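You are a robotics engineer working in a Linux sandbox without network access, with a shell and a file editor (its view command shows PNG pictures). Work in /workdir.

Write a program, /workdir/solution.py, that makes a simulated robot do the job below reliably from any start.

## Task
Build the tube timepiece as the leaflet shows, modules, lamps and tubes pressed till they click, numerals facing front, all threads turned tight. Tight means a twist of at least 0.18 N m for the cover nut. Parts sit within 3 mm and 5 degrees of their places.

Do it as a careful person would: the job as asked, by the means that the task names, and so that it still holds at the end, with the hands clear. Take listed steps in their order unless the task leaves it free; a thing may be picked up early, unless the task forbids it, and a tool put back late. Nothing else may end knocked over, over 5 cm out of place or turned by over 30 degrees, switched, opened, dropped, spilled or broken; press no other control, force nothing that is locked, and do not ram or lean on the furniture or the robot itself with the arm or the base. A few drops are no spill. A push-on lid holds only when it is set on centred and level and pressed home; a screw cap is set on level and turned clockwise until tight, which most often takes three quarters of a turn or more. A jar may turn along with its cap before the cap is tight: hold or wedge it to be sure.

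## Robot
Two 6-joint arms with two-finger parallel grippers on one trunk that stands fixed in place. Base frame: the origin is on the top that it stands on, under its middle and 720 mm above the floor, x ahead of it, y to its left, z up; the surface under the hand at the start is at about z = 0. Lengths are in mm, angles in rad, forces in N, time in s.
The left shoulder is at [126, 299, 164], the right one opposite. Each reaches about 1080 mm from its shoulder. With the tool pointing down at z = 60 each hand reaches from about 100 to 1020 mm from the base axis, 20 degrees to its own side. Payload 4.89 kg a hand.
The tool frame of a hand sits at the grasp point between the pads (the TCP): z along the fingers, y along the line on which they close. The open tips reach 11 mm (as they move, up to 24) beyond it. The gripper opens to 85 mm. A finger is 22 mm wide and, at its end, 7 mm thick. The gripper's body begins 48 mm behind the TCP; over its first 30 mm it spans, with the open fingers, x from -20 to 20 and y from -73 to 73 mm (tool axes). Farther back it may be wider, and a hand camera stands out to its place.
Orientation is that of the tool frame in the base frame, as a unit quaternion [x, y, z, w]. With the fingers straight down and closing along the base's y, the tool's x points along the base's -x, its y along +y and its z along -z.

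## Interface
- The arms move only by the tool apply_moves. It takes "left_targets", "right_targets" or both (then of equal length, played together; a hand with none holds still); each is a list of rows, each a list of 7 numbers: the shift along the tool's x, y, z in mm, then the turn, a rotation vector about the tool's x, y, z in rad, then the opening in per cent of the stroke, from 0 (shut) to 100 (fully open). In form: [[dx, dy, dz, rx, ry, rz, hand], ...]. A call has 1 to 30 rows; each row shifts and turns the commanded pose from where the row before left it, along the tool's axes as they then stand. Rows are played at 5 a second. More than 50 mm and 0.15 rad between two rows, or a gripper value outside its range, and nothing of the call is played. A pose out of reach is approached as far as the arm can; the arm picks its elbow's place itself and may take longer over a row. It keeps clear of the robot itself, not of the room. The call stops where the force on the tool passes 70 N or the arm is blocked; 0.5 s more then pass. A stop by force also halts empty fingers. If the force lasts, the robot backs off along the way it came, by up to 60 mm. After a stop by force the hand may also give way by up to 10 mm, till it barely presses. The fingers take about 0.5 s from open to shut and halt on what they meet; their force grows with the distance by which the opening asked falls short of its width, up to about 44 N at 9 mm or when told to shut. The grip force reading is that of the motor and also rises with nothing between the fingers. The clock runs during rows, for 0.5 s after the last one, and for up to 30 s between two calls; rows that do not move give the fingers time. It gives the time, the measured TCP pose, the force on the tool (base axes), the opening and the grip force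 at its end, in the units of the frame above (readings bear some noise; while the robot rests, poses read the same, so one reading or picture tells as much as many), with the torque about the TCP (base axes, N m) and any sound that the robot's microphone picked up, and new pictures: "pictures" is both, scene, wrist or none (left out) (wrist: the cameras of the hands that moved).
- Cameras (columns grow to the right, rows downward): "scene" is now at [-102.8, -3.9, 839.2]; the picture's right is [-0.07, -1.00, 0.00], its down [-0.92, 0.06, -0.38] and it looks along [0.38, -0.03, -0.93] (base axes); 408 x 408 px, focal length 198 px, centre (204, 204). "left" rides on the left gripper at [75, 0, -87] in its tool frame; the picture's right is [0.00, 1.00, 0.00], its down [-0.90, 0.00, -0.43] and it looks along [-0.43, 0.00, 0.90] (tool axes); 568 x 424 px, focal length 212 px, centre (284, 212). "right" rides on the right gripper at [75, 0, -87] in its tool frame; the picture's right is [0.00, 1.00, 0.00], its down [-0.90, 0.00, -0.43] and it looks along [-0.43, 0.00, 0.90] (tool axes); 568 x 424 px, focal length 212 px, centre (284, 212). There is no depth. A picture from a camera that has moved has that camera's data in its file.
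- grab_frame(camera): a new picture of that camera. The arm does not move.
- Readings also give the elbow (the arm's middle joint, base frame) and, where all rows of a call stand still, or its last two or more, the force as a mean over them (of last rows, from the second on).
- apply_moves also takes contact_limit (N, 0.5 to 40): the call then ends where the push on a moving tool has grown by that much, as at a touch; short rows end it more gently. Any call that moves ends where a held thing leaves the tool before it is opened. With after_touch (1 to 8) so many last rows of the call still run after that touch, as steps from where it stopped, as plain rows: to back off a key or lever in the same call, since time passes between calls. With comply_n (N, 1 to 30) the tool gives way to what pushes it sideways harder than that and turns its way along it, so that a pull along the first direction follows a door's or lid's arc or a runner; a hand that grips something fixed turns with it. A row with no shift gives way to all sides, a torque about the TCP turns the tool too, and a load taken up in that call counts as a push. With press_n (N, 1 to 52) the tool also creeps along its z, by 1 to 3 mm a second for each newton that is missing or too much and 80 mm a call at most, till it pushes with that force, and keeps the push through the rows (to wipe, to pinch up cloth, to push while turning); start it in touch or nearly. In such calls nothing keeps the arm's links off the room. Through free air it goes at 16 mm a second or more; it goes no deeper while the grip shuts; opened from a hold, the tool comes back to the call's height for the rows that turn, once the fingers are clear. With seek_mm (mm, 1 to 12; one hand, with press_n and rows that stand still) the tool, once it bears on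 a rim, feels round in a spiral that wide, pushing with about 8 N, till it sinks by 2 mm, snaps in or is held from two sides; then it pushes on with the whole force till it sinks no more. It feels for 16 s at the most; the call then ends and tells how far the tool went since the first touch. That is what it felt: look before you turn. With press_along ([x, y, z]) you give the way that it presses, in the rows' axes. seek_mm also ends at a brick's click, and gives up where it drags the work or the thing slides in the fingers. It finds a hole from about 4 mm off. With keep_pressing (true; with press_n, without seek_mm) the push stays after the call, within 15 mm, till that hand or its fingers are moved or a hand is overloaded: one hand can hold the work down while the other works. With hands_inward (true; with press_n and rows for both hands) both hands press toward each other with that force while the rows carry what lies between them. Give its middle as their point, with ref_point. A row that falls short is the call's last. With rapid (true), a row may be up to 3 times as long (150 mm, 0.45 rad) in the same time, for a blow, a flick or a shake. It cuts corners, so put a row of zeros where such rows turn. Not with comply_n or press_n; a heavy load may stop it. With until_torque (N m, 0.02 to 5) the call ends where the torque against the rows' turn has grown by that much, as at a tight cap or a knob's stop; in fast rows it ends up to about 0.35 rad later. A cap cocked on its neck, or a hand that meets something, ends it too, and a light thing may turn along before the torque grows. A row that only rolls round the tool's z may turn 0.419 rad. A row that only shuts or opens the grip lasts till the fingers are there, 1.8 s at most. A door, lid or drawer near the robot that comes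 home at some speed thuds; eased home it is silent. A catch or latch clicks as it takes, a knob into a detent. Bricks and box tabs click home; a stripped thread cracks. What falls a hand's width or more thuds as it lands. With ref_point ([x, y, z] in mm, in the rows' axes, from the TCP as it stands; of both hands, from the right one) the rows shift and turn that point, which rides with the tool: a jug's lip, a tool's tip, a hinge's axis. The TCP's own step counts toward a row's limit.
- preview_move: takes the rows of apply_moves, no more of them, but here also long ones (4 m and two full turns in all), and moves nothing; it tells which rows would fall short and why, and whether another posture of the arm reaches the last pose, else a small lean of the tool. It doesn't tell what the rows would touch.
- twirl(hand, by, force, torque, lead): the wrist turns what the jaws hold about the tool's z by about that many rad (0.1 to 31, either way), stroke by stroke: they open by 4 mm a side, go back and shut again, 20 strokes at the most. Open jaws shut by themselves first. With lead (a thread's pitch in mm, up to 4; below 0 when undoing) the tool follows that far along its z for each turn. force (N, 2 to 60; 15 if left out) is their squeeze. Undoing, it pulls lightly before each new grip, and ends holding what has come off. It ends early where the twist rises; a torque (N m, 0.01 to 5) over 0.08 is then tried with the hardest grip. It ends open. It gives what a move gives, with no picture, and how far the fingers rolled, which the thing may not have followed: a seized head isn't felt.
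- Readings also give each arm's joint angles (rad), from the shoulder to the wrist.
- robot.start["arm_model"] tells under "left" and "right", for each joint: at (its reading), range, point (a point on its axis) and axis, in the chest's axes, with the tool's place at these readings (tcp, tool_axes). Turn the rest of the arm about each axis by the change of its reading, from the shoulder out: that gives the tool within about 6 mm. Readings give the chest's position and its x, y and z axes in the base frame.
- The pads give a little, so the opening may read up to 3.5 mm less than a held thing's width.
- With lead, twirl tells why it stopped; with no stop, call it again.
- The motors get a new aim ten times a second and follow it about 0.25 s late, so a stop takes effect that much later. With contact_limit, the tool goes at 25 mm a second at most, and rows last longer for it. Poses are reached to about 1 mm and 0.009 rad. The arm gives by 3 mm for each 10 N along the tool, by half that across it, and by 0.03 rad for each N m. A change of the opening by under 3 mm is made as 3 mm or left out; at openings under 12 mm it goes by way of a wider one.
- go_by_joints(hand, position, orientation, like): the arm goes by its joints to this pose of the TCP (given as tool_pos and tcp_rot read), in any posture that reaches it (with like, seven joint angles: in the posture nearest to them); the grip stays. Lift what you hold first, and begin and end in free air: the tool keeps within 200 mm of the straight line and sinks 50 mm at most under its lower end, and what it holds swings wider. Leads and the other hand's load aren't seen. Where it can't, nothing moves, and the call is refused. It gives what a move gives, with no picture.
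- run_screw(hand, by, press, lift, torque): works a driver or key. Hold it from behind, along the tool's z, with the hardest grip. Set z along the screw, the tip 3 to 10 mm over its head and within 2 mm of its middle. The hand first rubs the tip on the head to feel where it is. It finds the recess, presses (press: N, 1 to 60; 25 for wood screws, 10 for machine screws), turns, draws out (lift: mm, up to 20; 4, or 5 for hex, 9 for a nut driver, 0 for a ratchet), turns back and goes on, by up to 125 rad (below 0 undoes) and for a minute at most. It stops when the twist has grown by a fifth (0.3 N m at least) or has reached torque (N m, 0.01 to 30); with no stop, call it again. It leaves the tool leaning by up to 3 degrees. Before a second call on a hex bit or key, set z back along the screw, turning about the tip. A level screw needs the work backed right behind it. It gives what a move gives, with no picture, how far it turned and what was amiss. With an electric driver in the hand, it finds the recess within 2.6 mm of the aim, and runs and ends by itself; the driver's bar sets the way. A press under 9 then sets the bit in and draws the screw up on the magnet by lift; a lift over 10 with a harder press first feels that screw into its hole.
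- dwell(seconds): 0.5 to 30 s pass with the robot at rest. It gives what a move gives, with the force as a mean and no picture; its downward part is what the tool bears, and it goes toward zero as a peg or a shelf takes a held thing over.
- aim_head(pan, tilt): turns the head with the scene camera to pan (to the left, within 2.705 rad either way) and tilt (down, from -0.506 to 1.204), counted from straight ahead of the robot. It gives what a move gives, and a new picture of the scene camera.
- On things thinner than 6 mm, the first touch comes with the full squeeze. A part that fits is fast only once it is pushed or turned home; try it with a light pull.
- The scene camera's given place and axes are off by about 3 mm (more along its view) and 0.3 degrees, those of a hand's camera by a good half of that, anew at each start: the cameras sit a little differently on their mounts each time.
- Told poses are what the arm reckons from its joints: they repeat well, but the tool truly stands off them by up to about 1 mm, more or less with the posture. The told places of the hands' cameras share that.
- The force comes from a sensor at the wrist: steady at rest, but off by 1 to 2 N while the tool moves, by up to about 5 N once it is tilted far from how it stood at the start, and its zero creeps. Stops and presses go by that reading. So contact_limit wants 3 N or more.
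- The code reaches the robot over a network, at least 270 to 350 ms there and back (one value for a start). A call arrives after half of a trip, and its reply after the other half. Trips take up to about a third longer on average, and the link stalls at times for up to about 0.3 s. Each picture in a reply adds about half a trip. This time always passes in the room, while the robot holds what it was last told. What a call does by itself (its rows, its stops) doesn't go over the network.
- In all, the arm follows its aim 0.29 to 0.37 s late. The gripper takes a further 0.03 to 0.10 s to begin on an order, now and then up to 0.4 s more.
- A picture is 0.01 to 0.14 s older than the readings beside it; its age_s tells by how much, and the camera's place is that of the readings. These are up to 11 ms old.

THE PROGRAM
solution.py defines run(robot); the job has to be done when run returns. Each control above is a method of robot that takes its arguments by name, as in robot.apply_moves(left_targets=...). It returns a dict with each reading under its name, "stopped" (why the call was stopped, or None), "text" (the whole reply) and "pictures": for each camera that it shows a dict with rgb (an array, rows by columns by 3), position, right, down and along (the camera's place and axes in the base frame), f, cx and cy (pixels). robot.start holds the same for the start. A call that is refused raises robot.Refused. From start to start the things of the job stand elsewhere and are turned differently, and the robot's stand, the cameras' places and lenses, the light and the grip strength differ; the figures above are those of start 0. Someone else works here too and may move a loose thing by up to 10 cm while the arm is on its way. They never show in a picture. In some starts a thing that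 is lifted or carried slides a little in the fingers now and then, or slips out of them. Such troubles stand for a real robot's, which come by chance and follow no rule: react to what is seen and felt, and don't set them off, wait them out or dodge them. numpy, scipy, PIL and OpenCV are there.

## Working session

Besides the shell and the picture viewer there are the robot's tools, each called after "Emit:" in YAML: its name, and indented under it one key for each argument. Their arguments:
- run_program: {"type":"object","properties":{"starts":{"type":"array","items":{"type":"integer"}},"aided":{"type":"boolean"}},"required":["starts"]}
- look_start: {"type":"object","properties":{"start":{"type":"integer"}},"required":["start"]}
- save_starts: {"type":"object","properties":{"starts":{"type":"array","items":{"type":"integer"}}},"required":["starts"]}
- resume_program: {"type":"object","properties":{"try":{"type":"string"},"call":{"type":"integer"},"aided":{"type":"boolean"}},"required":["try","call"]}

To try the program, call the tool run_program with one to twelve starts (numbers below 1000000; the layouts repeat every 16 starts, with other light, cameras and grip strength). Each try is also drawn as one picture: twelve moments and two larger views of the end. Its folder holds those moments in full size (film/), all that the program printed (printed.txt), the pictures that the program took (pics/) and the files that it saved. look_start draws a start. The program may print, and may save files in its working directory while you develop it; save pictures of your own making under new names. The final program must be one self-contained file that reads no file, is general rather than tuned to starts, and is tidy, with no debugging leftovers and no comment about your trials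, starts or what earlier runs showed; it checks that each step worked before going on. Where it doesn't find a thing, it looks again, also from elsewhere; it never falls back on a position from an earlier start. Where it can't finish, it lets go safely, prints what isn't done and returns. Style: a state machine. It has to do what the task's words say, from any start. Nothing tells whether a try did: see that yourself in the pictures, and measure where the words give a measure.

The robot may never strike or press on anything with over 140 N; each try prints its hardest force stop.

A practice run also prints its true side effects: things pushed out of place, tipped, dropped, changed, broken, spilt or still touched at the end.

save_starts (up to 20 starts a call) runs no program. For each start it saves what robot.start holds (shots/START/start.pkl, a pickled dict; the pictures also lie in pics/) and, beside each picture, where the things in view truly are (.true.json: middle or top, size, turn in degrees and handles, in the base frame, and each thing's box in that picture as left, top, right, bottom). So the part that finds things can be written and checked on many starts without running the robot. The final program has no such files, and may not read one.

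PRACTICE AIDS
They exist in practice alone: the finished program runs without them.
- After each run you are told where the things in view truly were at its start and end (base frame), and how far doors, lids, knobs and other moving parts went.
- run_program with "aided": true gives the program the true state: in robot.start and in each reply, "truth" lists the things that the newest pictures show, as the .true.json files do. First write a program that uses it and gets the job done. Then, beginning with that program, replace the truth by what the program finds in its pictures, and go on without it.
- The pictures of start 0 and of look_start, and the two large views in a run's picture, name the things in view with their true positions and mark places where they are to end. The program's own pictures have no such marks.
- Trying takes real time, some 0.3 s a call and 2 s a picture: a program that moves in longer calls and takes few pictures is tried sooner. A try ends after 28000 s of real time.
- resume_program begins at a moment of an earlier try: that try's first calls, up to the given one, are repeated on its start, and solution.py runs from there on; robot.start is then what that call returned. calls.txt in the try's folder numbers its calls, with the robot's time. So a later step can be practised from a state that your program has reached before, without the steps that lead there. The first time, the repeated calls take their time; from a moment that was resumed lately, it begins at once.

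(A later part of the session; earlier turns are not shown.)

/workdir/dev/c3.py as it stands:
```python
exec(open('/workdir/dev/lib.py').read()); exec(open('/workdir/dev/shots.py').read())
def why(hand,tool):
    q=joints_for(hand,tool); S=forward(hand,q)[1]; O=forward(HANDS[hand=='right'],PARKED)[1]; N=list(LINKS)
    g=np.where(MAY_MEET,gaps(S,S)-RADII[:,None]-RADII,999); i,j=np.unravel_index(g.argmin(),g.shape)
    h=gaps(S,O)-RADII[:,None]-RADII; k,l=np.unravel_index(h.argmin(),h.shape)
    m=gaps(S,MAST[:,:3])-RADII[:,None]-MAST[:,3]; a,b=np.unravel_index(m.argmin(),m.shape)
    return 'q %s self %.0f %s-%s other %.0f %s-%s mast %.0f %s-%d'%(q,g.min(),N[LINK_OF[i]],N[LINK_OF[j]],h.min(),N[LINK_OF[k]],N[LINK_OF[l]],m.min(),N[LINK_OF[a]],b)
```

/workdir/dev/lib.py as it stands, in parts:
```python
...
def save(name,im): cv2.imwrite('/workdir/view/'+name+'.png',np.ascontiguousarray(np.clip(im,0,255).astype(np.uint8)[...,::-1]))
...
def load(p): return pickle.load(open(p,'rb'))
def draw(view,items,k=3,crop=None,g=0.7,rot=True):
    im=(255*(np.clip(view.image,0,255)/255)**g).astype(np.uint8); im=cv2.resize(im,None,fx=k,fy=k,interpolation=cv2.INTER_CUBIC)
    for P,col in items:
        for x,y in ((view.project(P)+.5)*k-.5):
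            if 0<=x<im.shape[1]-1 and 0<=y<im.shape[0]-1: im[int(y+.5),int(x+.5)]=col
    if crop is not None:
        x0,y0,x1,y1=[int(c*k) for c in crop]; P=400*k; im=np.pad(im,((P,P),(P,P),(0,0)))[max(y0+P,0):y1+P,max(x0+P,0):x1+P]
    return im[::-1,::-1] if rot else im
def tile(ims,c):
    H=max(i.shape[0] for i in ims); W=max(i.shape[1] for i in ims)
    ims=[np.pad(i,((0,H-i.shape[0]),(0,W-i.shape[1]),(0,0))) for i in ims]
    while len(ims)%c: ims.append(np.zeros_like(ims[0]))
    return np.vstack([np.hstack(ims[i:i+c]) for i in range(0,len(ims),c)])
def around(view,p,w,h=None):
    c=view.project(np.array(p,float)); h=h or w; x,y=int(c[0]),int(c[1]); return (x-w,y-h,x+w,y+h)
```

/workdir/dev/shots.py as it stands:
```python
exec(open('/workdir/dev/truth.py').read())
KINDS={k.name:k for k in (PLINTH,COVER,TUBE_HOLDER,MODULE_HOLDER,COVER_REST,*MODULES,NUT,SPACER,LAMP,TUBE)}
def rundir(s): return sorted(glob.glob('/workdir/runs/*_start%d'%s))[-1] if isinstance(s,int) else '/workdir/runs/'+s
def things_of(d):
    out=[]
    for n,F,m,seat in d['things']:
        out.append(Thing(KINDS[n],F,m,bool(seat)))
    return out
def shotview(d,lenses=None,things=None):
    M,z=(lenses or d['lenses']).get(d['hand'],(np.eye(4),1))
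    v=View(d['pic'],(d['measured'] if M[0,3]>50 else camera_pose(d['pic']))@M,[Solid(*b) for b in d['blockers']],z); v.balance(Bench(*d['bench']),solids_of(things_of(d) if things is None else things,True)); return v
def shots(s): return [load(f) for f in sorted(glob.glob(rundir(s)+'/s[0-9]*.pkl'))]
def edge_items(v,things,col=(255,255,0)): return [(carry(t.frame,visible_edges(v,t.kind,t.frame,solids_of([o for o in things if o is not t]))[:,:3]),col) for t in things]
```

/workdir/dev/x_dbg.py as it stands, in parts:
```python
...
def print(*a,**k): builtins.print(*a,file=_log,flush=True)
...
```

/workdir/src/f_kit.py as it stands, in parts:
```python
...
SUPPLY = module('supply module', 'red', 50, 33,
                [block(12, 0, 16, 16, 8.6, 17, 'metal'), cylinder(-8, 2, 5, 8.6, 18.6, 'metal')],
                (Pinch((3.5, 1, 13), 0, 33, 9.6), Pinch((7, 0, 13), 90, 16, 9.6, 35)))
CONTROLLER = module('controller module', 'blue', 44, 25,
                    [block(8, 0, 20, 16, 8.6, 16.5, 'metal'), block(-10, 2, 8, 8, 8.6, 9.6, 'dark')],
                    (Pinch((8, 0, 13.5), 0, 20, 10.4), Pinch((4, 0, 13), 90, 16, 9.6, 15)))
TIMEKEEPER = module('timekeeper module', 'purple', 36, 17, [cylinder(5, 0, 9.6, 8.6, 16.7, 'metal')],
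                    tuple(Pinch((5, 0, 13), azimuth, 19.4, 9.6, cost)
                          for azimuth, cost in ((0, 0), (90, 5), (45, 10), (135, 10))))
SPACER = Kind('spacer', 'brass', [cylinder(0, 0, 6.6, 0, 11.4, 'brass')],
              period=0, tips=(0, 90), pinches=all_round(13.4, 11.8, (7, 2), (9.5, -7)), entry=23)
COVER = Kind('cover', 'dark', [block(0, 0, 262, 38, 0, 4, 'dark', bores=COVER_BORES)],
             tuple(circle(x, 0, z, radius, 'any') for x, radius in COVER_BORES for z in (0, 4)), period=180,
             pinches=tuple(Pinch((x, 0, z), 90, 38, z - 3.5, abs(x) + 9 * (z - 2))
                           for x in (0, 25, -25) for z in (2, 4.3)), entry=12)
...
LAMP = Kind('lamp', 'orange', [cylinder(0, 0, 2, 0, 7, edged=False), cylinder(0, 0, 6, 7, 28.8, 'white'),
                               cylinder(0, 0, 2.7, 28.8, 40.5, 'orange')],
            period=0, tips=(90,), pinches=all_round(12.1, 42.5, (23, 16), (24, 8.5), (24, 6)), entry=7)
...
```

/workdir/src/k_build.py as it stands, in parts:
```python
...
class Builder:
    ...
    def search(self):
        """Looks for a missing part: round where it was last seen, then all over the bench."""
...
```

Emit:
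run_program:
  starts: [48,49,50,51,52,53,54,55,57,59,60,62]
  aided: true

```text
start 48: the program ran to its end; ended at 1568 s after 811 calls; force stops 0; side effects: tc tube5 on the floor; tc lamp1 on the floor; picture: runs/047_start48/film.png
truly, at the start (base frame, mm): clock plinth middle [188.0, 87.0, 26.0], turned -124.0 degrees; cover spacer middle [312.0, -278.0, 6.0], turned 169.0 degrees; cover spacer middle [289.0, -324.0, 6.0], turned -17.0 degrees; clock cover middle [374.0, 40.0, 14.0], turned -92.0 degrees; supply module middle [257.0, -478.0, 10.0], turned 91.0 degrees; controller module middle [405.0, -255.0, 16.0], turned -92.0 degrees; timekeeper module middle [408.0, -178.0, 16.0], turned -92.0 degrees; cover nut middle [242.0, -156.0, 8.0], turned -41.0 degrees; cover nut middle [310.0, -215.0, 8.0], turned 75.0 degrees; digit tube middle [307.0, 423.0, 39.0], turned -91.0 degrees; digit tube middle [359.0, 422.0, 39.0], turned -56.0 degrees; digit tube middle [306.0, 373.0, 39.0], turned -111.0 degrees; digit tube middle [358.0, 372.0, 39.0], turned -81.0 degrees; digit tube middle [305.0, 323.0, 39.0], turned -131.0 degrees; digit tube middle [357.0, 322.0, 39.0], turned -76.0 degrees; dot lamp middle [304.0, 273.0, 29.0], turned -91.0 degrees
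truly, at the end (base frame, mm): clock plinth middle [188.0, 87.0, 26.0], turned -124.0 degrees; cover spacer middle [312.0, -278.0, 6.0], turned 169.0 degrees; clock cover middle [382.0, 39.0, 14.0], turned -96.0 degrees; supply module middle [257.0, -478.0, 10.0], turned 91.0 degrees; controller module middle [405.0, -255.0, 16.0], turned -92.0 degrees; cover nut middle [310.0, -215.0, 8.0], turned 75.0 degrees; digit tube middle [221.0, 171.0, 62.0], turned -123.0 degrees; digit tube middle [179.0, 108.0, 62.0], turned -123.0 degrees; digit tube middle [259.0, 255.0, 9.0], turned -17.0 degrees; digit tube middle [207.0, 149.0, 62.0], turned -122.0 degrees; digit tube middle [165.0, 87.0, 62.0], turned -123.0 degrees; dot lamp middle [193.0, 129.0, 52.0], turned -62.0 degrees

start 49: the program ran to its end; ended at 1417 s after 715 calls; force stops 0; side effects: none; picture: runs/047_start49/film.png
truly, at the start (base frame, mm): clock plinth middle [186.0, -1.0, 26.0], turned 123.0 degrees; clock cover middle [402.0, -30.0, 14.0], turned -90.0 degrees; controller module middle [332.0, -283.0, 16.0], turned -88.0 degrees; timekeeper module middle [329.0, -205.0, 16.0], turned -88.0 degrees; digit tube middle [287.0, 326.0, 39.0], turned -70.0 degrees; digit tube middle [336.0, 344.0, 39.0], turned -35.0 degrees; digit tube middle [305.0, 279.0, 39.0], turned -90.0 degrees; digit tube middle [353.0, 297.0, 39.0], turned -60.0 degrees; digit tube middle [322.0, 232.0, 39.0], turned -110.0 degrees; digit tube middle [370.0, 250.0, 39.0], turned -55.0 degrees; dot lamp middle [388.0, 203.0, 29.0], turned -70.0 degrees; leaflet middle [556.0, -100.0, 133.0], turned -88.0 degrees; leaflet middle [541.0, 345.0, 133.0], turned 90.0 degrees; hood nut middle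 [725.0, 114.0, 125.0], turned 90.0 degrees; clogged cassette middle [725.0, -45.0, 10.0], turned 90.0 degrees; cover rest middle [402.0, -30.0, 6.0], turned -90.0 degrees
truly, at the end (base frame, mm): clock plinth middle [184.0, 0.0, 26.0], turned 119.0 degrees; clock cover middle [201.0, 10.0, 42.0], turned 119.0 degrees; supply module middle [268.0, -501.0, 10.0], turned 45.0 degrees; controller module middle [332.0, -283.0, 16.0], turned -88.0 degrees; timekeeper module middle [329.0, -205.0, 16.0], turned -88.0 degrees; cover nut middle [143.0, 115.0, 51.0], turned 151.0 degrees; digit tube middle [287.0, 327.0, 39.0], turned -70.0 degrees; digit tube middle [336.0, 344.0, 39.0], turned -35.0 degrees; digit tube middle [353.0, 297.0, 39.0], turned -60.0 degrees; digit tube middle [321.0, 233.0, 39.0], turned -110.0 degrees; digit tube middle [370.0, 250.0, 39.0], turned -55.0 degrees; dot lamp middle [219.0, -23.0, 52.0], turned -19.0 degrees; dot lamp middle [387.0, 203.0, 29.0], turned -70.0 degrees

start 50: the program ran to its end; ended at 3084 s after 1704 calls; force stops 0; side effects: none; picture: runs/047_start50/film.png
truly, at the start (base frame, mm): clock plinth middle [166.0, 194.0, 26.0], turned -34.0 degrees; cover spacer middle [197.0, -188.0, 6.0], turned -64.0 degrees; cover spacer middle [275.0, 38.0, 6.0], turned 17.0 degrees; clock cover middle [369.0, 299.0, 14.0], turned -98.0 degrees; supply module middle [371.0, -239.0, 10.0], turned -2.0 degrees; controller module middle [385.0, -62.0, 16.0], turned -96.0 degrees; timekeeper module middle [393.0, 16.0, 16.0], turned -96.0 degrees; cover nut middle [265.0, -6.0, 8.0], turned 139.0 degrees; cover nut middle [338.0, 91.0, 8.0], turned 15.0 degrees; digit tube middle [241.0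, 574.0, 39.0], turned -90.0 degrees; digit tube middle [293.0, 574.0, 39.0], turned -55.0 degrees; digit tube middle [241.0, 524.0, 39.0], turned -110.0 degrees; digit tube middle [293.0, 524.0, 39.0], turned -80.0 degrees; digit tube middle [241.0, 474.0, 39.0], turned -130.0 degrees; digit tube middle [293.0, 474.0, 39.0], turned -75.0 degrees; dot lamp middle [241.0, 424.0, 29.0], turned -90.0 degrees
truly, at the end (base frame, mm): clock plinth middle [165.0, 194.0, 26.0], turned -35.0 degrees; cover spacer middle [253.0, 111.0, 34.0], turned 165.0 degrees; clock cover middle [161.0, -141.0, 2.0], turned -35.0 degrees; supply module middle [371.0, -239.0, 10.0], turned -2.0 degrees; controller module middle [385.0, -62.0, 16.0], turned -96.0 degrees; timekeeper module middle [393.0, 16.0, 16.0], turned -96.0 degrees; cover nut middle [265.0, -6.0, 8.0], turned 143.0 degrees; digit tube middle [241.0, 574.0, 39.0], turned -90.0 degrees; digit tube middle [293.0, 574.0, 39.0], turned -55.0 degrees; digit tube middle [241.0, 524.0, 39.0], turned -110.0 degrees; digit tube middle [293.0, 524.0, 39.0], turned -80.0 degrees; digit tube middle [241.0, 474.0, 39.0], turned -130.0 degrees; digit tube middle [293.0, 474.0, 39.0], turned -75.0 degrees

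start 51: the program ran to its end; ended at 2179 s after 1048 calls; force stops 0; side effects: none; picture: runs/047_start51/film.png
truly, at the start (base frame, mm): clock plinth middle [220.0, 118.0, 26.0], turned 112.0 degrees; clock cover middle [384.0, 94.0, 14.0], turned -98.0 degrees; supply module middle [405.0, -288.0, 17.0], turned -90.0 degrees; controller module middle [405.0, -218.0, 16.0], turned -90.0 degrees; timekeeper module middle [405.0, -140.0, 16.0], turned -90.0 degrees; cover nut middle [351.0, -192.0, 8.0], turned 67.0 degrees; digit tube middle [294.0, 445.0, 39.0], turned -74.0 degrees; digit tube middle [343.0, 460.0, 39.0], turned -39.0 degrees; digit tube middle [308.0, 397.0, 39.0], turned -94.0 degrees; digit tube middle [358.0, 412.0, 39.0], turned -64.0 degrees; digit tube middle [322.0, 349.0, 39.0], turned -114.0 degrees; digit tube middle [372.0, 364.0, 39.0], turned -59.0 degrees; dot lamp middle [336.0, 302.0, 29.0], turned -74.0 degrees; dot lamp middle [386.0, 316.0, 29.0], turned -74.0 degrees; leaflet middle [539.0, 0.0, 133.0], turned -90.0 degrees; leaflet middle [541.0, 445.0, 133.0], turned 90.0 degrees
truly, at the end (base frame, mm): clock plinth middle [219.0, 118.0, 26.0], turned 112.0 degrees; cover spacer middle [263.0, -60.0, 6.0], turned -37.0 degrees; clock cover middle [386.0, 93.0, 14.0], turned -98.0 degrees; supply module middle [405.0, -288.0, 17.0], turned -90.0 degrees; controller module middle [405.0, -218.0, 16.0], turned -90.0 degrees; cover nut middle [268.0, -101.0, 8.0], turned -23.0 degrees; digit tube middle [271.0, 44.0, 62.0], turned 113.0 degrees; digit tube middle [232.0, 137.0, 62.0], turned 114.0 degrees; digit tube middle [159.0, -76.0, 9.0], turned 175.0 degrees; digit tube middle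 [297.0, 97.0, 9.0], turned 32.0 degrees; dot lamp middle [251.0, 91.0, 52.0], turned 71.0 degrees

start 52: the program ran to its end; ended at 1329 s after 693 calls; force stops 0; side effects: none; picture: runs/047_start52/film.png
truly, at the start (base frame, mm): clock plinth middle [184.0, 4.0, 26.0], turned 60.0 degrees; clock cover middle [386.0, 38.0, 14.0], turned -96.0 degrees; supply module middle [404.0, -346.0, 17.0], turned -90.0 degrees; controller module middle [404.0, -276.0, 16.0], turned -90.0 degrees; timekeeper module middle [404.0, -198.0, 16.0], turned -90.0 degrees; cover nut middle [334.0, -294.0, 8.0], turned -115.0 degrees; cover nut middle [245.0, -251.0, 8.0], turned -48.0 degrees; digit tube middle [310.0, 377.0, 39.0], turned -112.0 degrees; digit tube middle [358.0, 358.0, 39.0], turned -77.0 degrees; digit tube middle [340.0, 312.0, 39.0], turned -102.0 degrees; digit tube middle [273.0, 284.0, 39.0], turned -152.0 degrees; digit tube middle [322.0, 265.0, 39.0], turned -97.0 degrees; dot lamp middle [308.0, 186.0, 6.0], turned -100.0 degrees; leaflet middle [541.0, 395.0, 133.0], turned 90.0 degrees; leaflet middle [554.0, -49.0, 133.0], turned -94.0 degrees; hood nut middle [725.0, 164.0, 125.0], turned 90.0 degrees
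truly, at the end (base frame, mm): clock plinth middle [184.0, 4.0, 26.0], turned 60.0 degrees; cover spacer middle [261.0, 98.0, 34.0], turned -131.0 degrees; clock cover middle [200.0, -6.0, 42.0], turned 60.0 degrees; supply module middle [404.0, -346.0, 17.0], turned -90.0 degrees; controller module middle [404.0, -276.0, 16.0], turned -90.0 degrees; timekeeper module middle [404.0, -198.0, 16.0], turned -90.0 degrees; cover nut middle [141.0, -109.0, 51.0], turned -140.0 degrees; cover nut middle [261.0, 98.0, 51.0], turned -37.0 degrees; digit tube middle [310.0, 377.0, 39.0], turned -112.0 degrees; digit tube middle [359.0, 358.0, 39.0], turned -77.0 degrees; digit tube middle [292.0, 331.0, 39.0], turned -132.0 degrees; digit tube middle [340.0, 312.0, 39.0], turned -102.0 degrees; digit tube middle [273.0, 284.0, 39.0], turned -152.0 degrees; digit tube middle [322.0, 265.0, 39.0], turned -96.0 degrees; dot lamp middle [182.0, -38.0, 52.0], turned 103.0 degrees

start 53: the program ran to its end; ended at 3279 s after 1701 calls; force stops 0; side effects: none; picture: runs/047_start53/film.png
truly, at the start (base frame, mm): clock plinth middle [130.0, -135.0, 26.0], turned 7.0 degrees; clock cover middle [402.0, 20.0, 14.0], turned -90.0 degrees; supply module middle [335.0, -345.0, 17.0], turned -114.0 degrees; timekeeper module middle [396.0, -210.0, 16.0], turned -114.0 degrees; hood nut middle [725.0, 296.0, 125.0], turned 90.0 degrees; inlet hood middle [725.0, 230.0, 127.0], turned 90.0 degrees; fleece cassette middle [725.0, 230.0, 100.0], turned 90.0 degrees; new cassette middle [725.0, 230.0, 80.0], turned 90.0 degrees; hood nut middle [725.0, 164.0, 125.0], turned 90.0 degrees; leaflet middle [541.0, 395.0, 133.0], turned 90.0 degrees;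 carbon cassette middle [725.0, 230.0, 60.0], turned 90.0 degrees; leaflet middle [551.0, -46.0, 133.0], turned -87.0 degrees; yellow scrap tray middle [725.0, 470.0, 13.0], turned 90.0 degrees; clogged cassette middle [725.0, 5.0, 10.0], turned 90.0 degrees; whale rib middle [825.0, -194.0, 50.0], turned 90.0 degrees; whale rib middle [826.0, -158.0, 30.0], turned 90.0 degrees
truly, at the end (base frame, mm): clock plinth middle [130.0, -136.0, 26.0], turned 6.0 degrees; clock cover middle [402.0, 20.0, 14.0], turned -90.0 degrees; supply module middle [335.0, -345.0, 17.0], turned -114.0 degrees; cover nut middle [209.0, 81.0, 8.0], turned -76.0 degrees; digit tube middle [166.0, 308.0, 9.0], turned -65.0 degrees; digit tube middle [149.0, 43.0, 9.0], turned -33.0 degrees

start 54: the program ran to its end; ended at 2604 s after 1207 calls; force stops 1, the hardest at 70 N; side effects: none; picture: runs/047_start54/film.png
truly, at the start (base frame, mm): clock plinth middle [178.0, 46.0, 26.0], turned -105.0 degrees; cover spacer middle [233.0, -293.0, 6.0], turned 145.0 degrees; cover spacer middle [278.0, -310.0, 6.0], turned 114.0 degrees; clock cover middle [330.0, 38.0, 14.0], turned -95.0 degrees; supply module middle [354.0, -325.0, 17.0], turned -93.0 degrees; controller module middle [357.0, -255.0, 16.0], turned -93.0 degrees; timekeeper module middle [360.0, -177.0, 16.0], turned -93.0 degrees; cover nut middle [272.0, -222.0, 8.0], turned -80.0 degrees; cover nut middle [203.0, -191.0, 8.0], turned 1.0 degrees; digit tube middle [223.0, 408.0, 39.0], turned -90.0 degrees; digit tube middle [275.0, 408.0, 39.0], turned -55.0 degrees; digit tube middle [223.0, 358.0, 39.0], turned -110.0 degrees; digit tube middle [275.0, 358.0, 39.0], turned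 -80.0 degrees; digit tube middle [223.0, 308.0, 39.0], turned -130.0 degrees; digit tube middle [275.0, 308.0, 39.0], turned -75.0 degrees; dot lamp middle [223.0, 258.0, 29.0], turned -90.0 degrees
truly, at the end (base frame, mm): clock plinth middle [173.0, 12.0, 26.0], turned -102.0 degrees; clock cover middle [330.0, 38.0, 14.0], turned -95.0 degrees; supply module middle [354.0, -325.0, 17.0], turned -93.0 degrees; controller module middle [357.0, -255.0, 16.0], turned -93.0 degrees; timekeeper module middle [360.0, -177.0, 16.0], turned -93.0 degrees; digit tube middle [238.0, 345.0, 23.0], turned 51.0 degrees; digit tube middle [200.0, 166.0, 9.0], turned 114.0 degrees; digit tube middle [265.0, 584.0, 9.0], turned -79.0 degrees; digit tube middle [157.0, 29.0, 62.0], turned -102.0 degrees; dot lamp middle [275.0, 258.0, 29.0], turned -90.0 degrees

start 55: the program ran to its end; ended at 2866 s after 1297 calls; force stops 0; side effects: none; picture: runs/047_start55/film.png
truly, at the start (base frame, mm): clock plinth middle [201.0, 44.0, 26.0], turned -40.0 degrees; cover spacer middle [367.0, -415.0, 6.0], turned 85.0 degrees; clock cover middle [398.0, 58.0, 14.0], turned -90.0 degrees; supply module middle [387.0, -346.0, 17.0], turned -83.0 degrees; controller module middle [379.0, -277.0, 16.0], turned -83.0 degrees; timekeeper module middle [371.0, -199.0, 16.0], turned -83.0 degrees; cover nut middle [193.0, -318.0, 8.0], turned 152.0 degrees; cover nut middle [146.0, -169.0, 8.0], turned 37.0 degrees; digit tube middle [342.0, 384.0, 39.0], turned -98.0 degrees; digit tube middle [394.0, 377.0, 39.0], turned -63.0 degrees; digit tube middle [335.0, 334.0, 39.0], turned -118.0 degrees; digit tube middle [387.0, 327.0, 39.0], turned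 -88.0 degrees; digit tube middle [328.0, 285.0, 39.0], turned -138.0 degrees; digit tube middle [380.0, 278.0, 39.0], turned -83.0 degrees; dot lamp middle [321.0, 235.0, 29.0], turned -98.0 degrees; dot lamp middle [373.0, 228.0, 29.0], turned -98.0 degrees
truly, at the end (base frame, mm): clock plinth middle [201.0, 43.0, 26.0], turned -41.0 degrees; cover spacer middle [97.0, 107.0, 34.0], turned 106.0 degrees; cover spacer middle [280.0, -49.0, 34.0], turned 140.0 degrees; clock cover middle [306.0, 39.0, 18.0], turned -56.0 degrees; supply module middle [160.0, 110.0, 39.0], turned -41.0 degrees; controller module middle [217.0, 61.0, 38.0], turned -40.0 degrees; timekeeper module middle [445.0, -166.0, 8.0], turned 111.0 degrees; cover nut middle [280.0, -49.0, 51.0], turned 39.0 degrees; cover nut middle [97.0, 107.0, 51.0], turned -163.0 degrees; digit tube middle [342.0, 384.0, 39.0], turned -98.0 degrees; digit tube middle [394.0, 377.0, 39.0], turned -63.0 degrees; digit tube middle [335.0, 334.0, 39.0], turned -118.0 degrees; digit tube middle [387.0, 327.0, 39.0], turned -88.0 degrees; digit tube middle [328.0, 285.0, 39.0], turned -138.0 degrees; dot lamp middle [321.0, 235.0, 29.0], turned -98.0 degrees

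start 57: the program ran to its end; ended at 2247 s after 1158 calls; force stops 0; side effects: none; picture: runs/047_start57/film.png
truly, at the start (base frame, mm): clock plinth middle [171.0, -100.0, 26.0], turned 63.0 degrees; clock cover middle [402.0, 20.0, 14.0], turned -90.0 degrees; supply module middle [405.0, -338.0, 17.0], turned -90.0 degrees; controller module middle [405.0, -268.0, 16.0], turned -90.0 degrees; timekeeper module middle [405.0, -190.0, 16.0], turned -90.0 degrees; cover nut middle [349.0, -331.0, 8.0], turned -14.0 degrees; cover nut middle [331.0, -206.0, 8.0], turned -64.0 degrees; leaflet middle [541.0, 395.0, 133.0], turned 90.0 degrees; hood nut middle [725.0, 296.0, 125.0], turned 90.0 degrees; leaflet middle [539.0, -50.0, 133.0], turned -90.0 degrees; inlet hood middle [725.0, 230.0, 127.0], turned 90.0 degrees; fleece cassette middle [725.0, 230.0, 100.0], turned 90.0 degrees; new cassette middle [725.0, 230.0, 80.0], turned 90.0 degrees; hood nut middle [725.0, 164.0, 125.0], turned 90.0 degrees; carbon cassette middle [725.0, 230.0, 60.0], turned 90.0 degrees; yellow scrap tray middle [725.0, 470.0, 13.0], turned 90.0 degrees
truly, at the end (base frame, mm): clock plinth middle [170.0, -100.0, 26.0], turned 62.0 degrees; clock cover middle [402.0, 20.0, 14.0], turned -90.0 degrees; digit tube middle [159.0, 460.0, 9.0], turned -50.0 degrees; digit tube middle [272.0, 166.0, 23.0], turned 68.0 degrees

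start 59: the program ran to its end; ended at 1453 s after 732 calls; force stops 0; side effects: none; picture: runs/047_start59/film.png
truly, at the start (base frame, mm): clock plinth middle [191.0, 155.0, 26.0], turned 77.0 degrees; cover spacer middle [339.0, -219.0, 6.0], turned 66.0 degrees; clock cover middle [352.0, -6.0, 14.0], turned -112.0 degrees; supply module middle [407.0, -372.0, 17.0], turned -89.0 degrees; controller module middle [407.0, -302.0, 16.0], turned -89.0 degrees; timekeeper module middle [406.0, -224.0, 16.0], turned -89.0 degrees; cover nut middle [311.0, -327.0, 8.0], turned 86.0 degrees; digit tube middle [310.0, 405.0, 39.0], turned -84.0 degrees; digit tube middle [361.0, 410.0, 39.0], turned -49.0 degrees; digit tube middle [315.0, 355.0, 39.0], turned -104.0 degrees; digit tube middle [367.0, 361.0, 39.0], turned -74.0 degrees; digit tube middle [321.0, 305.0, 39.0], turned -124.0 degrees; digit tube middle [373.0, 311.0, 39.0], turned -69.0 degrees; dot lamp middle [327.0, 256.0, 29.0], turned -84.0 degrees; dot lamp middle [326.0, 161.0, 6.0], turned -133.0 degrees; leaflet middle [539.0, -50.0, 133.0], turned -90.0 degrees
truly, at the end (base frame, mm): clock plinth middle [191.0, 153.0, 26.0], turned 77.0 degrees; clock cover middle [210.0, 150.0, 42.0], turned -103.0 degrees; supply module middle [407.0, -372.0, 17.0], turned -89.0 degrees; controller module middle [407.0, -302.0, 16.0], turned -89.0 degrees; timekeeper module middle [406.0, -224.0, 16.0], turned -89.0 degrees; cover nut middle [183.0, 32.0, 51.0], turned 48.0 degrees; digit tube middle [310.0, 405.0, 39.0], turned -84.0 degrees; digit tube middle [361.0, 410.0, 39.0], turned -49.0 degrees; digit tube middle [315.0, 355.0, 39.0], turned -104.0 degrees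; digit tube middle [367.0, 361.0, 39.0], turned -74.0 degrees; digit tube middle [321.0, 305.0, 39.0], turned -124.0 degrees; digit tube middle [372.0, 311.0, 39.0], turned -69.0 degrees; dot lamp middle [326.0, 256.0, 29.0], turned -84.0 degrees; dot lamp middle [201.0, 112.0, 52.0], turned -158.0 degrees

start 60: the program ran to its end; ended at 3486 s after 1897 calls; force stops 0; side effects: none; picture: runs/047_start60/film.png
truly, at the start (base frame, mm): clock plinth middle [147.0, 9.0, 26.0], turned -85.0 degrees; cover spacer middle [236.0, 187.0, 6.0], turned -174.0 degrees; clock cover middle [369.0, 82.0, 14.0], turned -80.0 degrees; supply module middle [384.0, -365.0, 17.0], turned -88.0 degrees; controller module middle [381.0, -295.0, 16.0], turned -88.0 degrees; timekeeper module middle [398.0, -89.0, 9.0], turned 1.0 degrees; cover nut middle [290.0, -349.0, 8.0], turned 164.0 degrees; cover nut middle [220.0, -393.0, 8.0], turned 145.0 degrees; digit tube middle [266.0, 397.0, 39.0], turned -66.0 degrees; digit tube middle [313.0, 418.0, 39.0], turned -31.0 degrees; digit tube middle [286.0, 351.0, 39.0], turned -86.0 degrees; digit tube middle [334.0, 373.0, 39.0], turned -56.0 degrees; digit tube middle [307.0, 306.0, 39.0], turned -106.0 degrees; digit tube middle [354.0, 327.0, 39.0], turned -51.0 degrees; dot lamp middle [327.0, 260.0, 29.0], turned -66.0 degrees; dot lamp middle [375.0, 282.0, 29.0], turned -66.0 degrees
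truly, at the end (base frame, mm): clock plinth middle [147.0, 9.0, 26.0], turned -86.0 degrees; clock cover middle [128.0, 7.0, 42.0], turned 94.0 degrees; supply module middle [358.0, -50.0, 10.0], turned 27.0 degrees; timekeeper module middle [176.0, -60.0, 38.0], turned -86.0 degrees; cover nut middle [137.0, -112.0, 51.0], turned 109.0 degrees; cover nut middle [120.0, 127.0, 51.0], turned 84.0 degrees; digit tube middle [266.0, 397.0, 39.0], turned -66.0 degrees; digit tube middle [313.0, 418.0, 39.0], turned -31.0 degrees; digit tube middle [286.0, 351.0, 39.0], turned -86.0 degrees; digit tube middle [334.0, 373.0, 39.0], turned -56.0 degrees; digit tube middle [354.0, 327.0, 39.0], turned -51.0 degrees; dot lamp middle [327.0, 260.0, 29.0], turned -66.0 degrees; dot lamp middle [375.0, 282.0, 29.0], turned -66.0 degrees

start 62: the program ran to its end; ended at 1275 s after 682 calls; force stops 0; side effects: none; picture: runs/047_start62/film.png
truly, at the start (base frame, mm): clock plinth middle [195.0, 20.0, 26.0], turned -49.0 degrees; cover spacer middle [297.0, -150.0, 6.0], turned 85.0 degrees; cover spacer middle [279.0, -225.0, 6.0], turned -149.0 degrees; clock cover middle [375.0, 70.0, 14.0], turned -85.0 degrees; supply module middle [336.0, -449.0, 10.0], turned -116.0 degrees; controller module middle [405.0, -268.0, 16.0], turned -90.0 degrees; timekeeper module middle [385.0, -93.0, 9.0], turned -175.0 degrees; cover nut middle [344.0, -203.0, 8.0], turned -36.0 degrees; digit tube middle [284.0, 413.0, 39.0], turned -90.0 degrees; digit tube middle [336.0, 413.0, 39.0], turned -55.0 degrees; digit tube middle [284.0, 363.0, 39.0], turned -110.0 degrees; digit tube middle [336.0, 363.0, 39.0], turned -80.0 degrees; digit tube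 middle [284.0, 313.0, 39.0], turned -130.0 degrees; digit tube middle [336.0, 313.0, 39.0], turned -75.0 degrees; dot lamp middle [284.0, 263.0, 29.0], turned -90.0 degrees; dot lamp middle [336.0, 263.0, 29.0], turned -90.0 degrees
truly, at the end (base frame, mm): clock plinth middle [195.0, 21.0, 26.0], turned -49.0 degrees; cover spacer middle [103.0, 99.0, 34.0], turned 12.0 degrees; clock cover middle [180.0, 8.0, 42.0], turned 130.0 degrees; supply module middle [336.0, -449.0, 10.0], turned -116.0 degrees; controller module middle [405.0, -268.0, 16.0], turned -90.0 degrees; timekeeper module middle [385.0, -93.0, 9.0], turned -175.0 degrees; cover nut middle [259.0, -83.0, 51.0], turned -47.0 degrees; cover nut middle [102.0, 100.0, 51.0], turned -62.0 degrees; digit tube middle [285.0, 413.0, 39.0], turned -90.0 degrees; digit tube middle [337.0, 414.0, 39.0], turned -55.0 degrees; digit tube middle [285.0, 363.0, 39.0], turned -110.0 degrees; digit tube middle [337.0, 364.0, 39.0], turned -80.0 degrees; digit tube middle [285.0, 313.0, 39.0], turned -130.0 degrees; digit tube middle [337.0, 314.0, 39.0], turned -75.0 degrees; dot lamp middle [156.0, 37.0, 52.0], turned 176.0 degrees; dot lamp middle [337.0, 264.0, 29.0], turned -90.0 degrees
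```

```bash
cd /workdir; cat > dev/ds.py <<'EOF'
import sys,glob,re
from collections import Counter
bad_only=len(sys.argv)>2
tot=Counter()
for d in sorted(glob.glob('/workdir/runs/%s_start*'%sys.argv[1])):
    L=open(d+'/log.txt').read().split('\n'); cur=None
    for i,l in enumerate(L):
        m=re.search(r'DROP (.*) at (.*)',l)
        if m: cur=dict(kind=m[1].split()[0],at=m[2],line=i+1,rest=None,tr=Counter(),det=0)
        elif cur:
            if 'UNCHARTED' in l and not cur['rest']: cur['rest']=re.sub(r'\.0|[ ]','',l.split('[',1)[1])[:52]
            elif l.startswith('[plan_detour'): cur['det']+=1
            elif l.startswith('[check') and 'not on its seat' not in L[i+1] or l.startswith('GIVEUP'):
                ok=l[0]=='['; tot[cur['kind'],ok]+=1
                if not ok or (cur['tr'] and not bad_only): print(d[-2:],'L%d'%cur['line'],cur['kind'],'OK' if ok else 'FAIL',cur['rest'],'det',cur['det'],'; '.join('%dx %s'%(n,t) for t,n in cur['tr'].most_common(3)))
                cur=None
            elif l and l[0] not in ' [': cur['tr'][re.sub(r'the (left|right) |the ','',l)[:48]]+=1
    if 'Traceback' in '\n'.join(L): print(d[-2:],'CRASH')
print(sorted(tot.items()))
EOF
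python3 dev/ds.py 047
```

```text
48 L87 lamp FAIL ([161,81,59],0)] det 0 3x search: no lamp is to be seen
48 L376 tube OK ([352,187,9],91),([259,255,9],91)] det 1 1x fetch: tube is not as it was
49 L45 spacer OK ([358,-23,7],90)] det 0 1x nut is no longer where it was
49 L91 spacer OK ([360,-137,7],90)] det 2 1x lamp is no longer where it was
49 L201 nut OK ([179,-13,41],15)] det 2 1x plan_detour: no way to take nut
50 L87 spacer FAIL ([178,165,43],0)] det 2 1x plan_detour: no way to take spacer; 1x take: fingers met something on their way to spac
50 L550 cover FAIL ([338,289,15],1)] det 1 2x align: cover does not go in; 1x take: fingers did not close on cover; 1x plan_detour: no way to take cover
50 L1054 lamp OK ([214,354,6],90)] det 1 1x spacer is no longer where it was
51 L140 lamp FAIL ([495,373,9],90)] det 0 3x search: no lamp is to be seen
51 L219 tube OK ([340,356,23],91),([394,413,16],113)] det 0 1x tube is no longer where it was
51 L275 tube OK ([340,356,23],91),([354,83,9],91),([394,413,16],113) det 1 1x plan_detour: no way to take tube
51 L349 tube FAIL ([340,356,23],91),([364,388,46],0),([354,83,9],91),( det 2 4x take: fingers did not close on tube; 2x plan_detour: no way to take tube; 2x fetch: tube is not as it was
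51 L696 tube FAIL ([340,356,23],91),([334,406,23],91),([349,84,9],91), det 1 
52 L46 spacer OK ([288,-63,6],0)] det 0 1x lamp is no longer where it was
53 L44 lamp OK ([190,75,6],90)] det 3 1x take: fingers met something on their way to lamp
53 L272 tube OK ([179,-49,9],91),([149,43,9],91)] det 0 2x take: fingers did not close on tube; 1x fetch: tube is not as it was; 1x tube is no longer where it was
53 L553 tube FAIL ([179,-49,9],91),([149,43,9],91)] det 0 3x no free way for arm; trying another place to loo; 2x tube is no longer where it was; 1x fetch: tube is not as it was
54 L56 lamp FAIL ([203,138,34],90)] det 9 7x plan_detour: no way to take lamp; 2x take: fingers did not close on lamp
54 L286 tube OK ([211,405,46],0)] det 0 2x tube is no longer where it was; 2x fetch: tube is not as it was
54 L390 tube OK ([238,345,23],89)] det 0 3x take: fingers did not close on tube; 3x fetch: tube is not as it was
54 L594 tube FAIL ([238,345,23],89),([210,196,9],91)] det 3 2x take: fingers did not close on tube; 2x plan_detour: no way to take tube; 1x tube is no longer where it was
54 L822 tube OK ([238,345,23],90),([200,167,9],91),([265,584,9],91)] det 0 1x tube is no longer where it was
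55 L140 timekeeper FAIL ([445,-166,8],35)] det 9 9x plan_detour: no way to take timekeeper module; 1x nut is no longer where it was
55 L375 cover FAIL ([309,41,18],62)] det 5 5x plan_detour: no way to take cover; 1x fetch: cover is not as it was
57 L189 tube OK ([159,460,9],91)] det 0 1x tube is no longer where it was
57 L370 tube FAIL ([159,460,9],91),([314,-164,9],91),([272,166,23],92) det 2 4x tube is no longer where it was; 3x no free way for arm; trying another place to loo; 2x plan_detour: no way to take tube
59 L237 nut FAIL ([574,509,16],90)] det 0 3x search: no nut is to be seen; 1x lamp is no longer where it was
60 L47 supply FAIL ([376,-53,20],123)] det 8 5x plan_detour: no way to take supply module; 3x fetch: supply module is not as it was
60 L200 controller FAIL ([406,-296,19],134)] det 0 
60 L883 timekeeper OK ([265,-122,9],180)] det 4 1x take: arm stopped short: stopped in row 2 (right; 1x take: fingers met something on their way to time
60 L1103 cover OK ([234,57,2],0)] det 0 1x take: arm stopped short: stopped in row 2 (right; 1x supply module is no longer where it was
60 L1230 nut OK ([348,-285,8],0)] det 1 1x controller module is no longer where it was
62 L150 cover OK ([375,69,14],0)] det 0 1x take: cover does not come free
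[(('controller', False), 1), (('controller', True), 1), (('cover', False), 2), (('cover', True), 5), (('lamp', False), 3), (('lamp', True), 11), (('nut', False), 1), (('nut', True), 11), (('spacer', False), 1), (('spacer', True), 13), (('supply', False), 1), (('supply', True), 1), (('timekeeper', False), 1), (('timekeeper', True), 1), (('tube', False), 5), (('tube', True), 15)]
```

```bash
cd /workdir && cat > lg2.sh <<'EOF'
#!/bin/sh
# usage: lg2.sh RUNDIR FROM COUNT [width]
sed -n "$2,\$p" /workdir/runs/$1/log.txt | grep -v "^   shot\|  host \|^\[review\|^\[recover\|^\[search\|  weight\|  lag\|  off \|^\[take" | head -$3 | sed 's/ t [0-9.]* call \([0-9]*\) cpu [0-9.]*/ \1/; s/^ *//' | cut -c1-${4:-130}
EOF
chmod +x lg2.sh; ./lg2.sh 047_start53 272 34; echo; ./lg2.sh 047_start54 390 22
```

```text
bring: DROP tube at [168. -71. 141.]
UNCHARTED tube [([179.0, -49.0, 9.0], 91), ([149.0, 43.0, 9.0], 91)]
tube [378. -83.  11.] 0.00(z9 t90 y45)
tube [ 206. -167.   11.] 0.17(z7 t0 y0)
tube [ 220. -142.   11.] 0.48(z7 t0 y0)
tube [379.  74.  11.] 0.00(z9 t90 y60)
tube [ -4. 106.  11.] 0.00(z9 t90 y-45)
tube [172. 339.  11.] 0.36(z9 t90 y86) 0.33(z7 t0 y0)
[locate] 419 tube [ 220.62 -150.18    7.  ] y0 t0 m0.48
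mark 0.00 at 0
mark 0.00 at 0
mark 0.00 at 0
mark 0.00 at 0
mark 0.00 at 0
UNCHARTED tube [([179.0, -49.0, 9.0], 91)]
mark 0.00 at 0
[read_tube] 449 tube [ 228.02 -139.36    7.  ] y0 t0 m0.48
[plan_turn] 449 left seat None cost 0 lean 0/0 open 31
hover 0.3911562830570518 [ 0.59 -5.61  0.  ] 0.0
fetch: the tube is not as it was
UNCHARTED tube [([179.0, -49.0, 9.0], 91), ([149.0, 43.0, 9.0], 91)]
tube [ -5. 255.  11.] 0.31(z9 t90 y-31) 0.29(z7 t0 y0)
tube [164.  58.  11.] 0.00(z9 t90 y165)
tube [380.  50.  11.] 0.18(z7 t0 y0)
tube [381.  25.  11.] 0.17(z7 t0 y0)
tube [381.  -2.  11.] 0.15(z7 t0 y0)
tube [381. -26.  11.] 0.11(z7 t0 y0)
tube [379. -80.  11.] 0.14(z7 t0 y0)
tube [ 228. -537.   11.] 0.26(z9 t90 y-71) 0.00(z7 t0 y0)
tube [  57. -185.   11.] 0.15(z7 t0 y0)
tube [  71. -160.   11.] 0.54(z7 t0 y0)
tube [61. 94. 11.] 0.31(z9 t90 y-147) 0.22(z7 t0 y0)
tube [104. 279.  11.] 0.30(z7 t0 y0) 0.40(z9 t90 y-172)
tube [373.  73.  11.] 0.00(z9 t90 y-15) 0.32(z7 t0 y0)

bring: DROP tube at [214. 341. 160.]
UNCHARTED tube [([238.0, 345.0, 23.0], 89)]
tube [320. 121.  11.] 0.00(z9 t90 y150) 0.00(z7 t0 y0)
tube [331. 170.  11.] 0.00(z7 t0 y0)
tube [315. 136.  11.] 0.00(z7 t0 y0) 0.00(z9 t90 y45)
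tube [228. 174.  11.] 0.00(z9 t90 y75)
tube [218. 365.  11.] 0.45(z7 t0 y0)
[locate] 559 tube [223.04 360.84   7.  ] y-89 t0 m0.47
mark 0.03 at 267
mark 0.09 at -89
mark 0.08 at 210
mark 0.21 at 27
mark 0.03 at 165
mark 0.89 at 66
[read_tube] 583 tube [219.7  358.45   7.  ] y67 t0 m0.47
[plan] 583 right seat 11 cost 6 lean 0/0 open 31
hover 0.5137459373639344 [-0.05  1.72  0.  ] 0.0
take: the fingers did not close on the tube
[locate] 599 tube [219.65 360.17   7.  ] y67 t0 m0.47
mark 0.34 at 384
[read_tube] 603 tube [219.51 360.51   7.  ] y25 t0 m0.47
[plan] 603 right seat 11 cost 6 lean 0/0 open 31
```

```bash
cd /workdir && cat >> dev/c3.py <<'EOF'
import re
def shot_after(run,line,state='[locate]',nth=1):
    L=open('/workdir/runs/%s/log.txt'%run).read().split('\n'); n=None
    for l in L[line:]:
        if l.startswith('   shot'): n=int(l.split()[1])
        if l.startswith(state):
            nth-=1
            if not nth: return n,l
def pic_of(run,n,kind=None,w=90,k=3,at=None):
    d=load('/workdir/runs/%s/s%03d.pkl'%(run,n)); v=shotview(d); T=things_of(d)
    return draw(v,edge_items(v,[t for t in T if t.kind is kind]),k,around(v,at,w))
EOF
cat > /tmp/v.py <<'EOF'
exec(open('/workdir/dev/c3.py').read())
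ims=[]
for run,line,kind,at,w in (('047_start55',375,COVER,(309,41,18),180),('047_start55',140,TIMEKEEPER,(445,-166,8),60),('047_start60',47,SUPPLY,(376,-53,20),60),('047_start60',200,CONTROLLER,(406,-296,19),60),('047_start50',87,SPACER,(178,165,43),60),('047_start54',56,LAMP,(203,138,34),60)):
    n,l=shot_after(run,line); print(run,n,l[30:]); ims.append(pic_of(run,n,kind,w,180//w,at))
save('a',tile(ims,3))
EOF
python3 /tmp/v.py; ./lg2.sh 047_start60 200 40 | grep -v "^controller\|TRUE\|^load\|^miss"
```

```text
047_start55 102  1.2 cover [307.26  39.24  15.47] y122 t63 m0.75
047_start55 38 2.1 timekeeper module [ 439.97 -167.95   -0.07] y111 t36 m0.67
047_start60 19 2.1 supply module [375.42 -48.66  19.01] y58 t172 m0.51
047_start60 60 5.4 controller module [ 401.08 -300.55   16.5 ] y4 t180 m0.48
047_start50 29 0.9 spacer [178.15 159.7   27.46] y0 t0 m0.82
047_start54 19 0.7 lamp [203.85 159.14  33.74] y-2 t90 m0.80
bring: DROP controller module at [ 362. -210.  103.]
UNCHARTED controller module [([406.0, -296.0, 19.0], 134)]
[locate] 302 controller module [ 401.08 -300.55   16.5 ] y4 t180 m0.48
[locate] 314 controller module [ 420.29 -300.18    0.  ] y-2 t0 m0.47
[locate] 326 controller module [ 412.64 -290.82   16.02] y-65 t125 m0.50
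[locate] 338 controller module [ 420.53 -300.33    0.  ] y-0 t0 m0.51
[locate] 350 controller module [ 412.88 -290.27   16.02] y-64 t125 m0.49
[locate] 366 controller module [ 414.84 -288.97   16.02] y104 t125 m0.60
```

View /workdir/view/a.png

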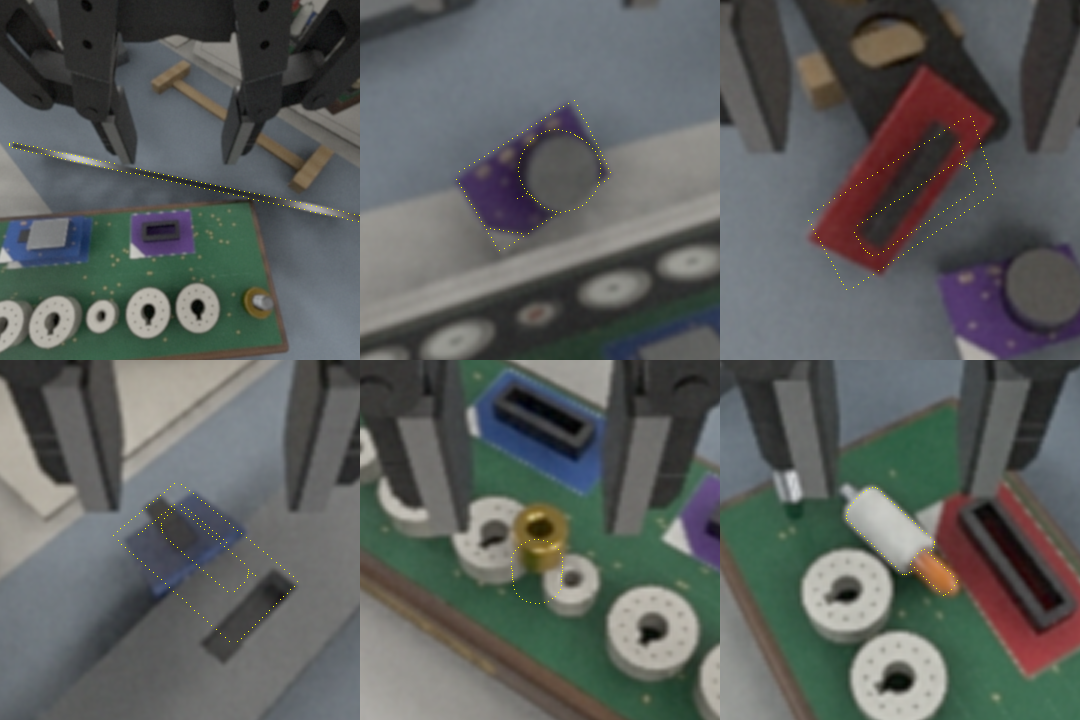

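```bash
cd /workdir && cat > /tmp/t.py <<'EOF'
exec(open('/workdir/dev/c3.py').read())
seen=set()
for r in sorted(glob.glob('/workdir/runs/04[0567]_start*')):
    s=int(r.split('start')[1])%16
    if s in seen: continue
    for i in range(4,12):
        d=load(r+'/s%03d.pkl'%i); L=[t for t in d['truth'] if t['name']=='leaflet' and abs(t['centre'][1]-d['bench'][1]+520)<120]
        if L: t=L[0]; seen.add(s); print(s,np.subtract(t['centre'],(*d['bench'],0)),t['size'],t['yaw'],t['tilt'],end=' | '); break
EOF
python3 /tmp/t.py
```

```text
4 [ 116. -525.  133.] [420.0, 193.0, 265.0] -94.0 0 | 11 [  97. -530.  133.] [420.0, 193.0, 265.0] -90.0 0 | 13 [ 112. -518.  133.] [420.0, 193.0, 265.0] -87.0 0 | 8 [  95. -520.  133.] [420.0, 193.0, 265.0] -90.0 0 | 10 [  99. -520.  133.] [420.0, 193.0, 265.0] -90.0 0 | 15 [ 118. -527.  133.] [420.0, 193.0, 265.0] -91.0 0 | 2 [  93. -526.  133.] [420.0, 193.0, 265.0] -90.0 0 | 0 [  97. -514.  133.] [420.0, 193.0, 265.0] -90.0 0 | 
```

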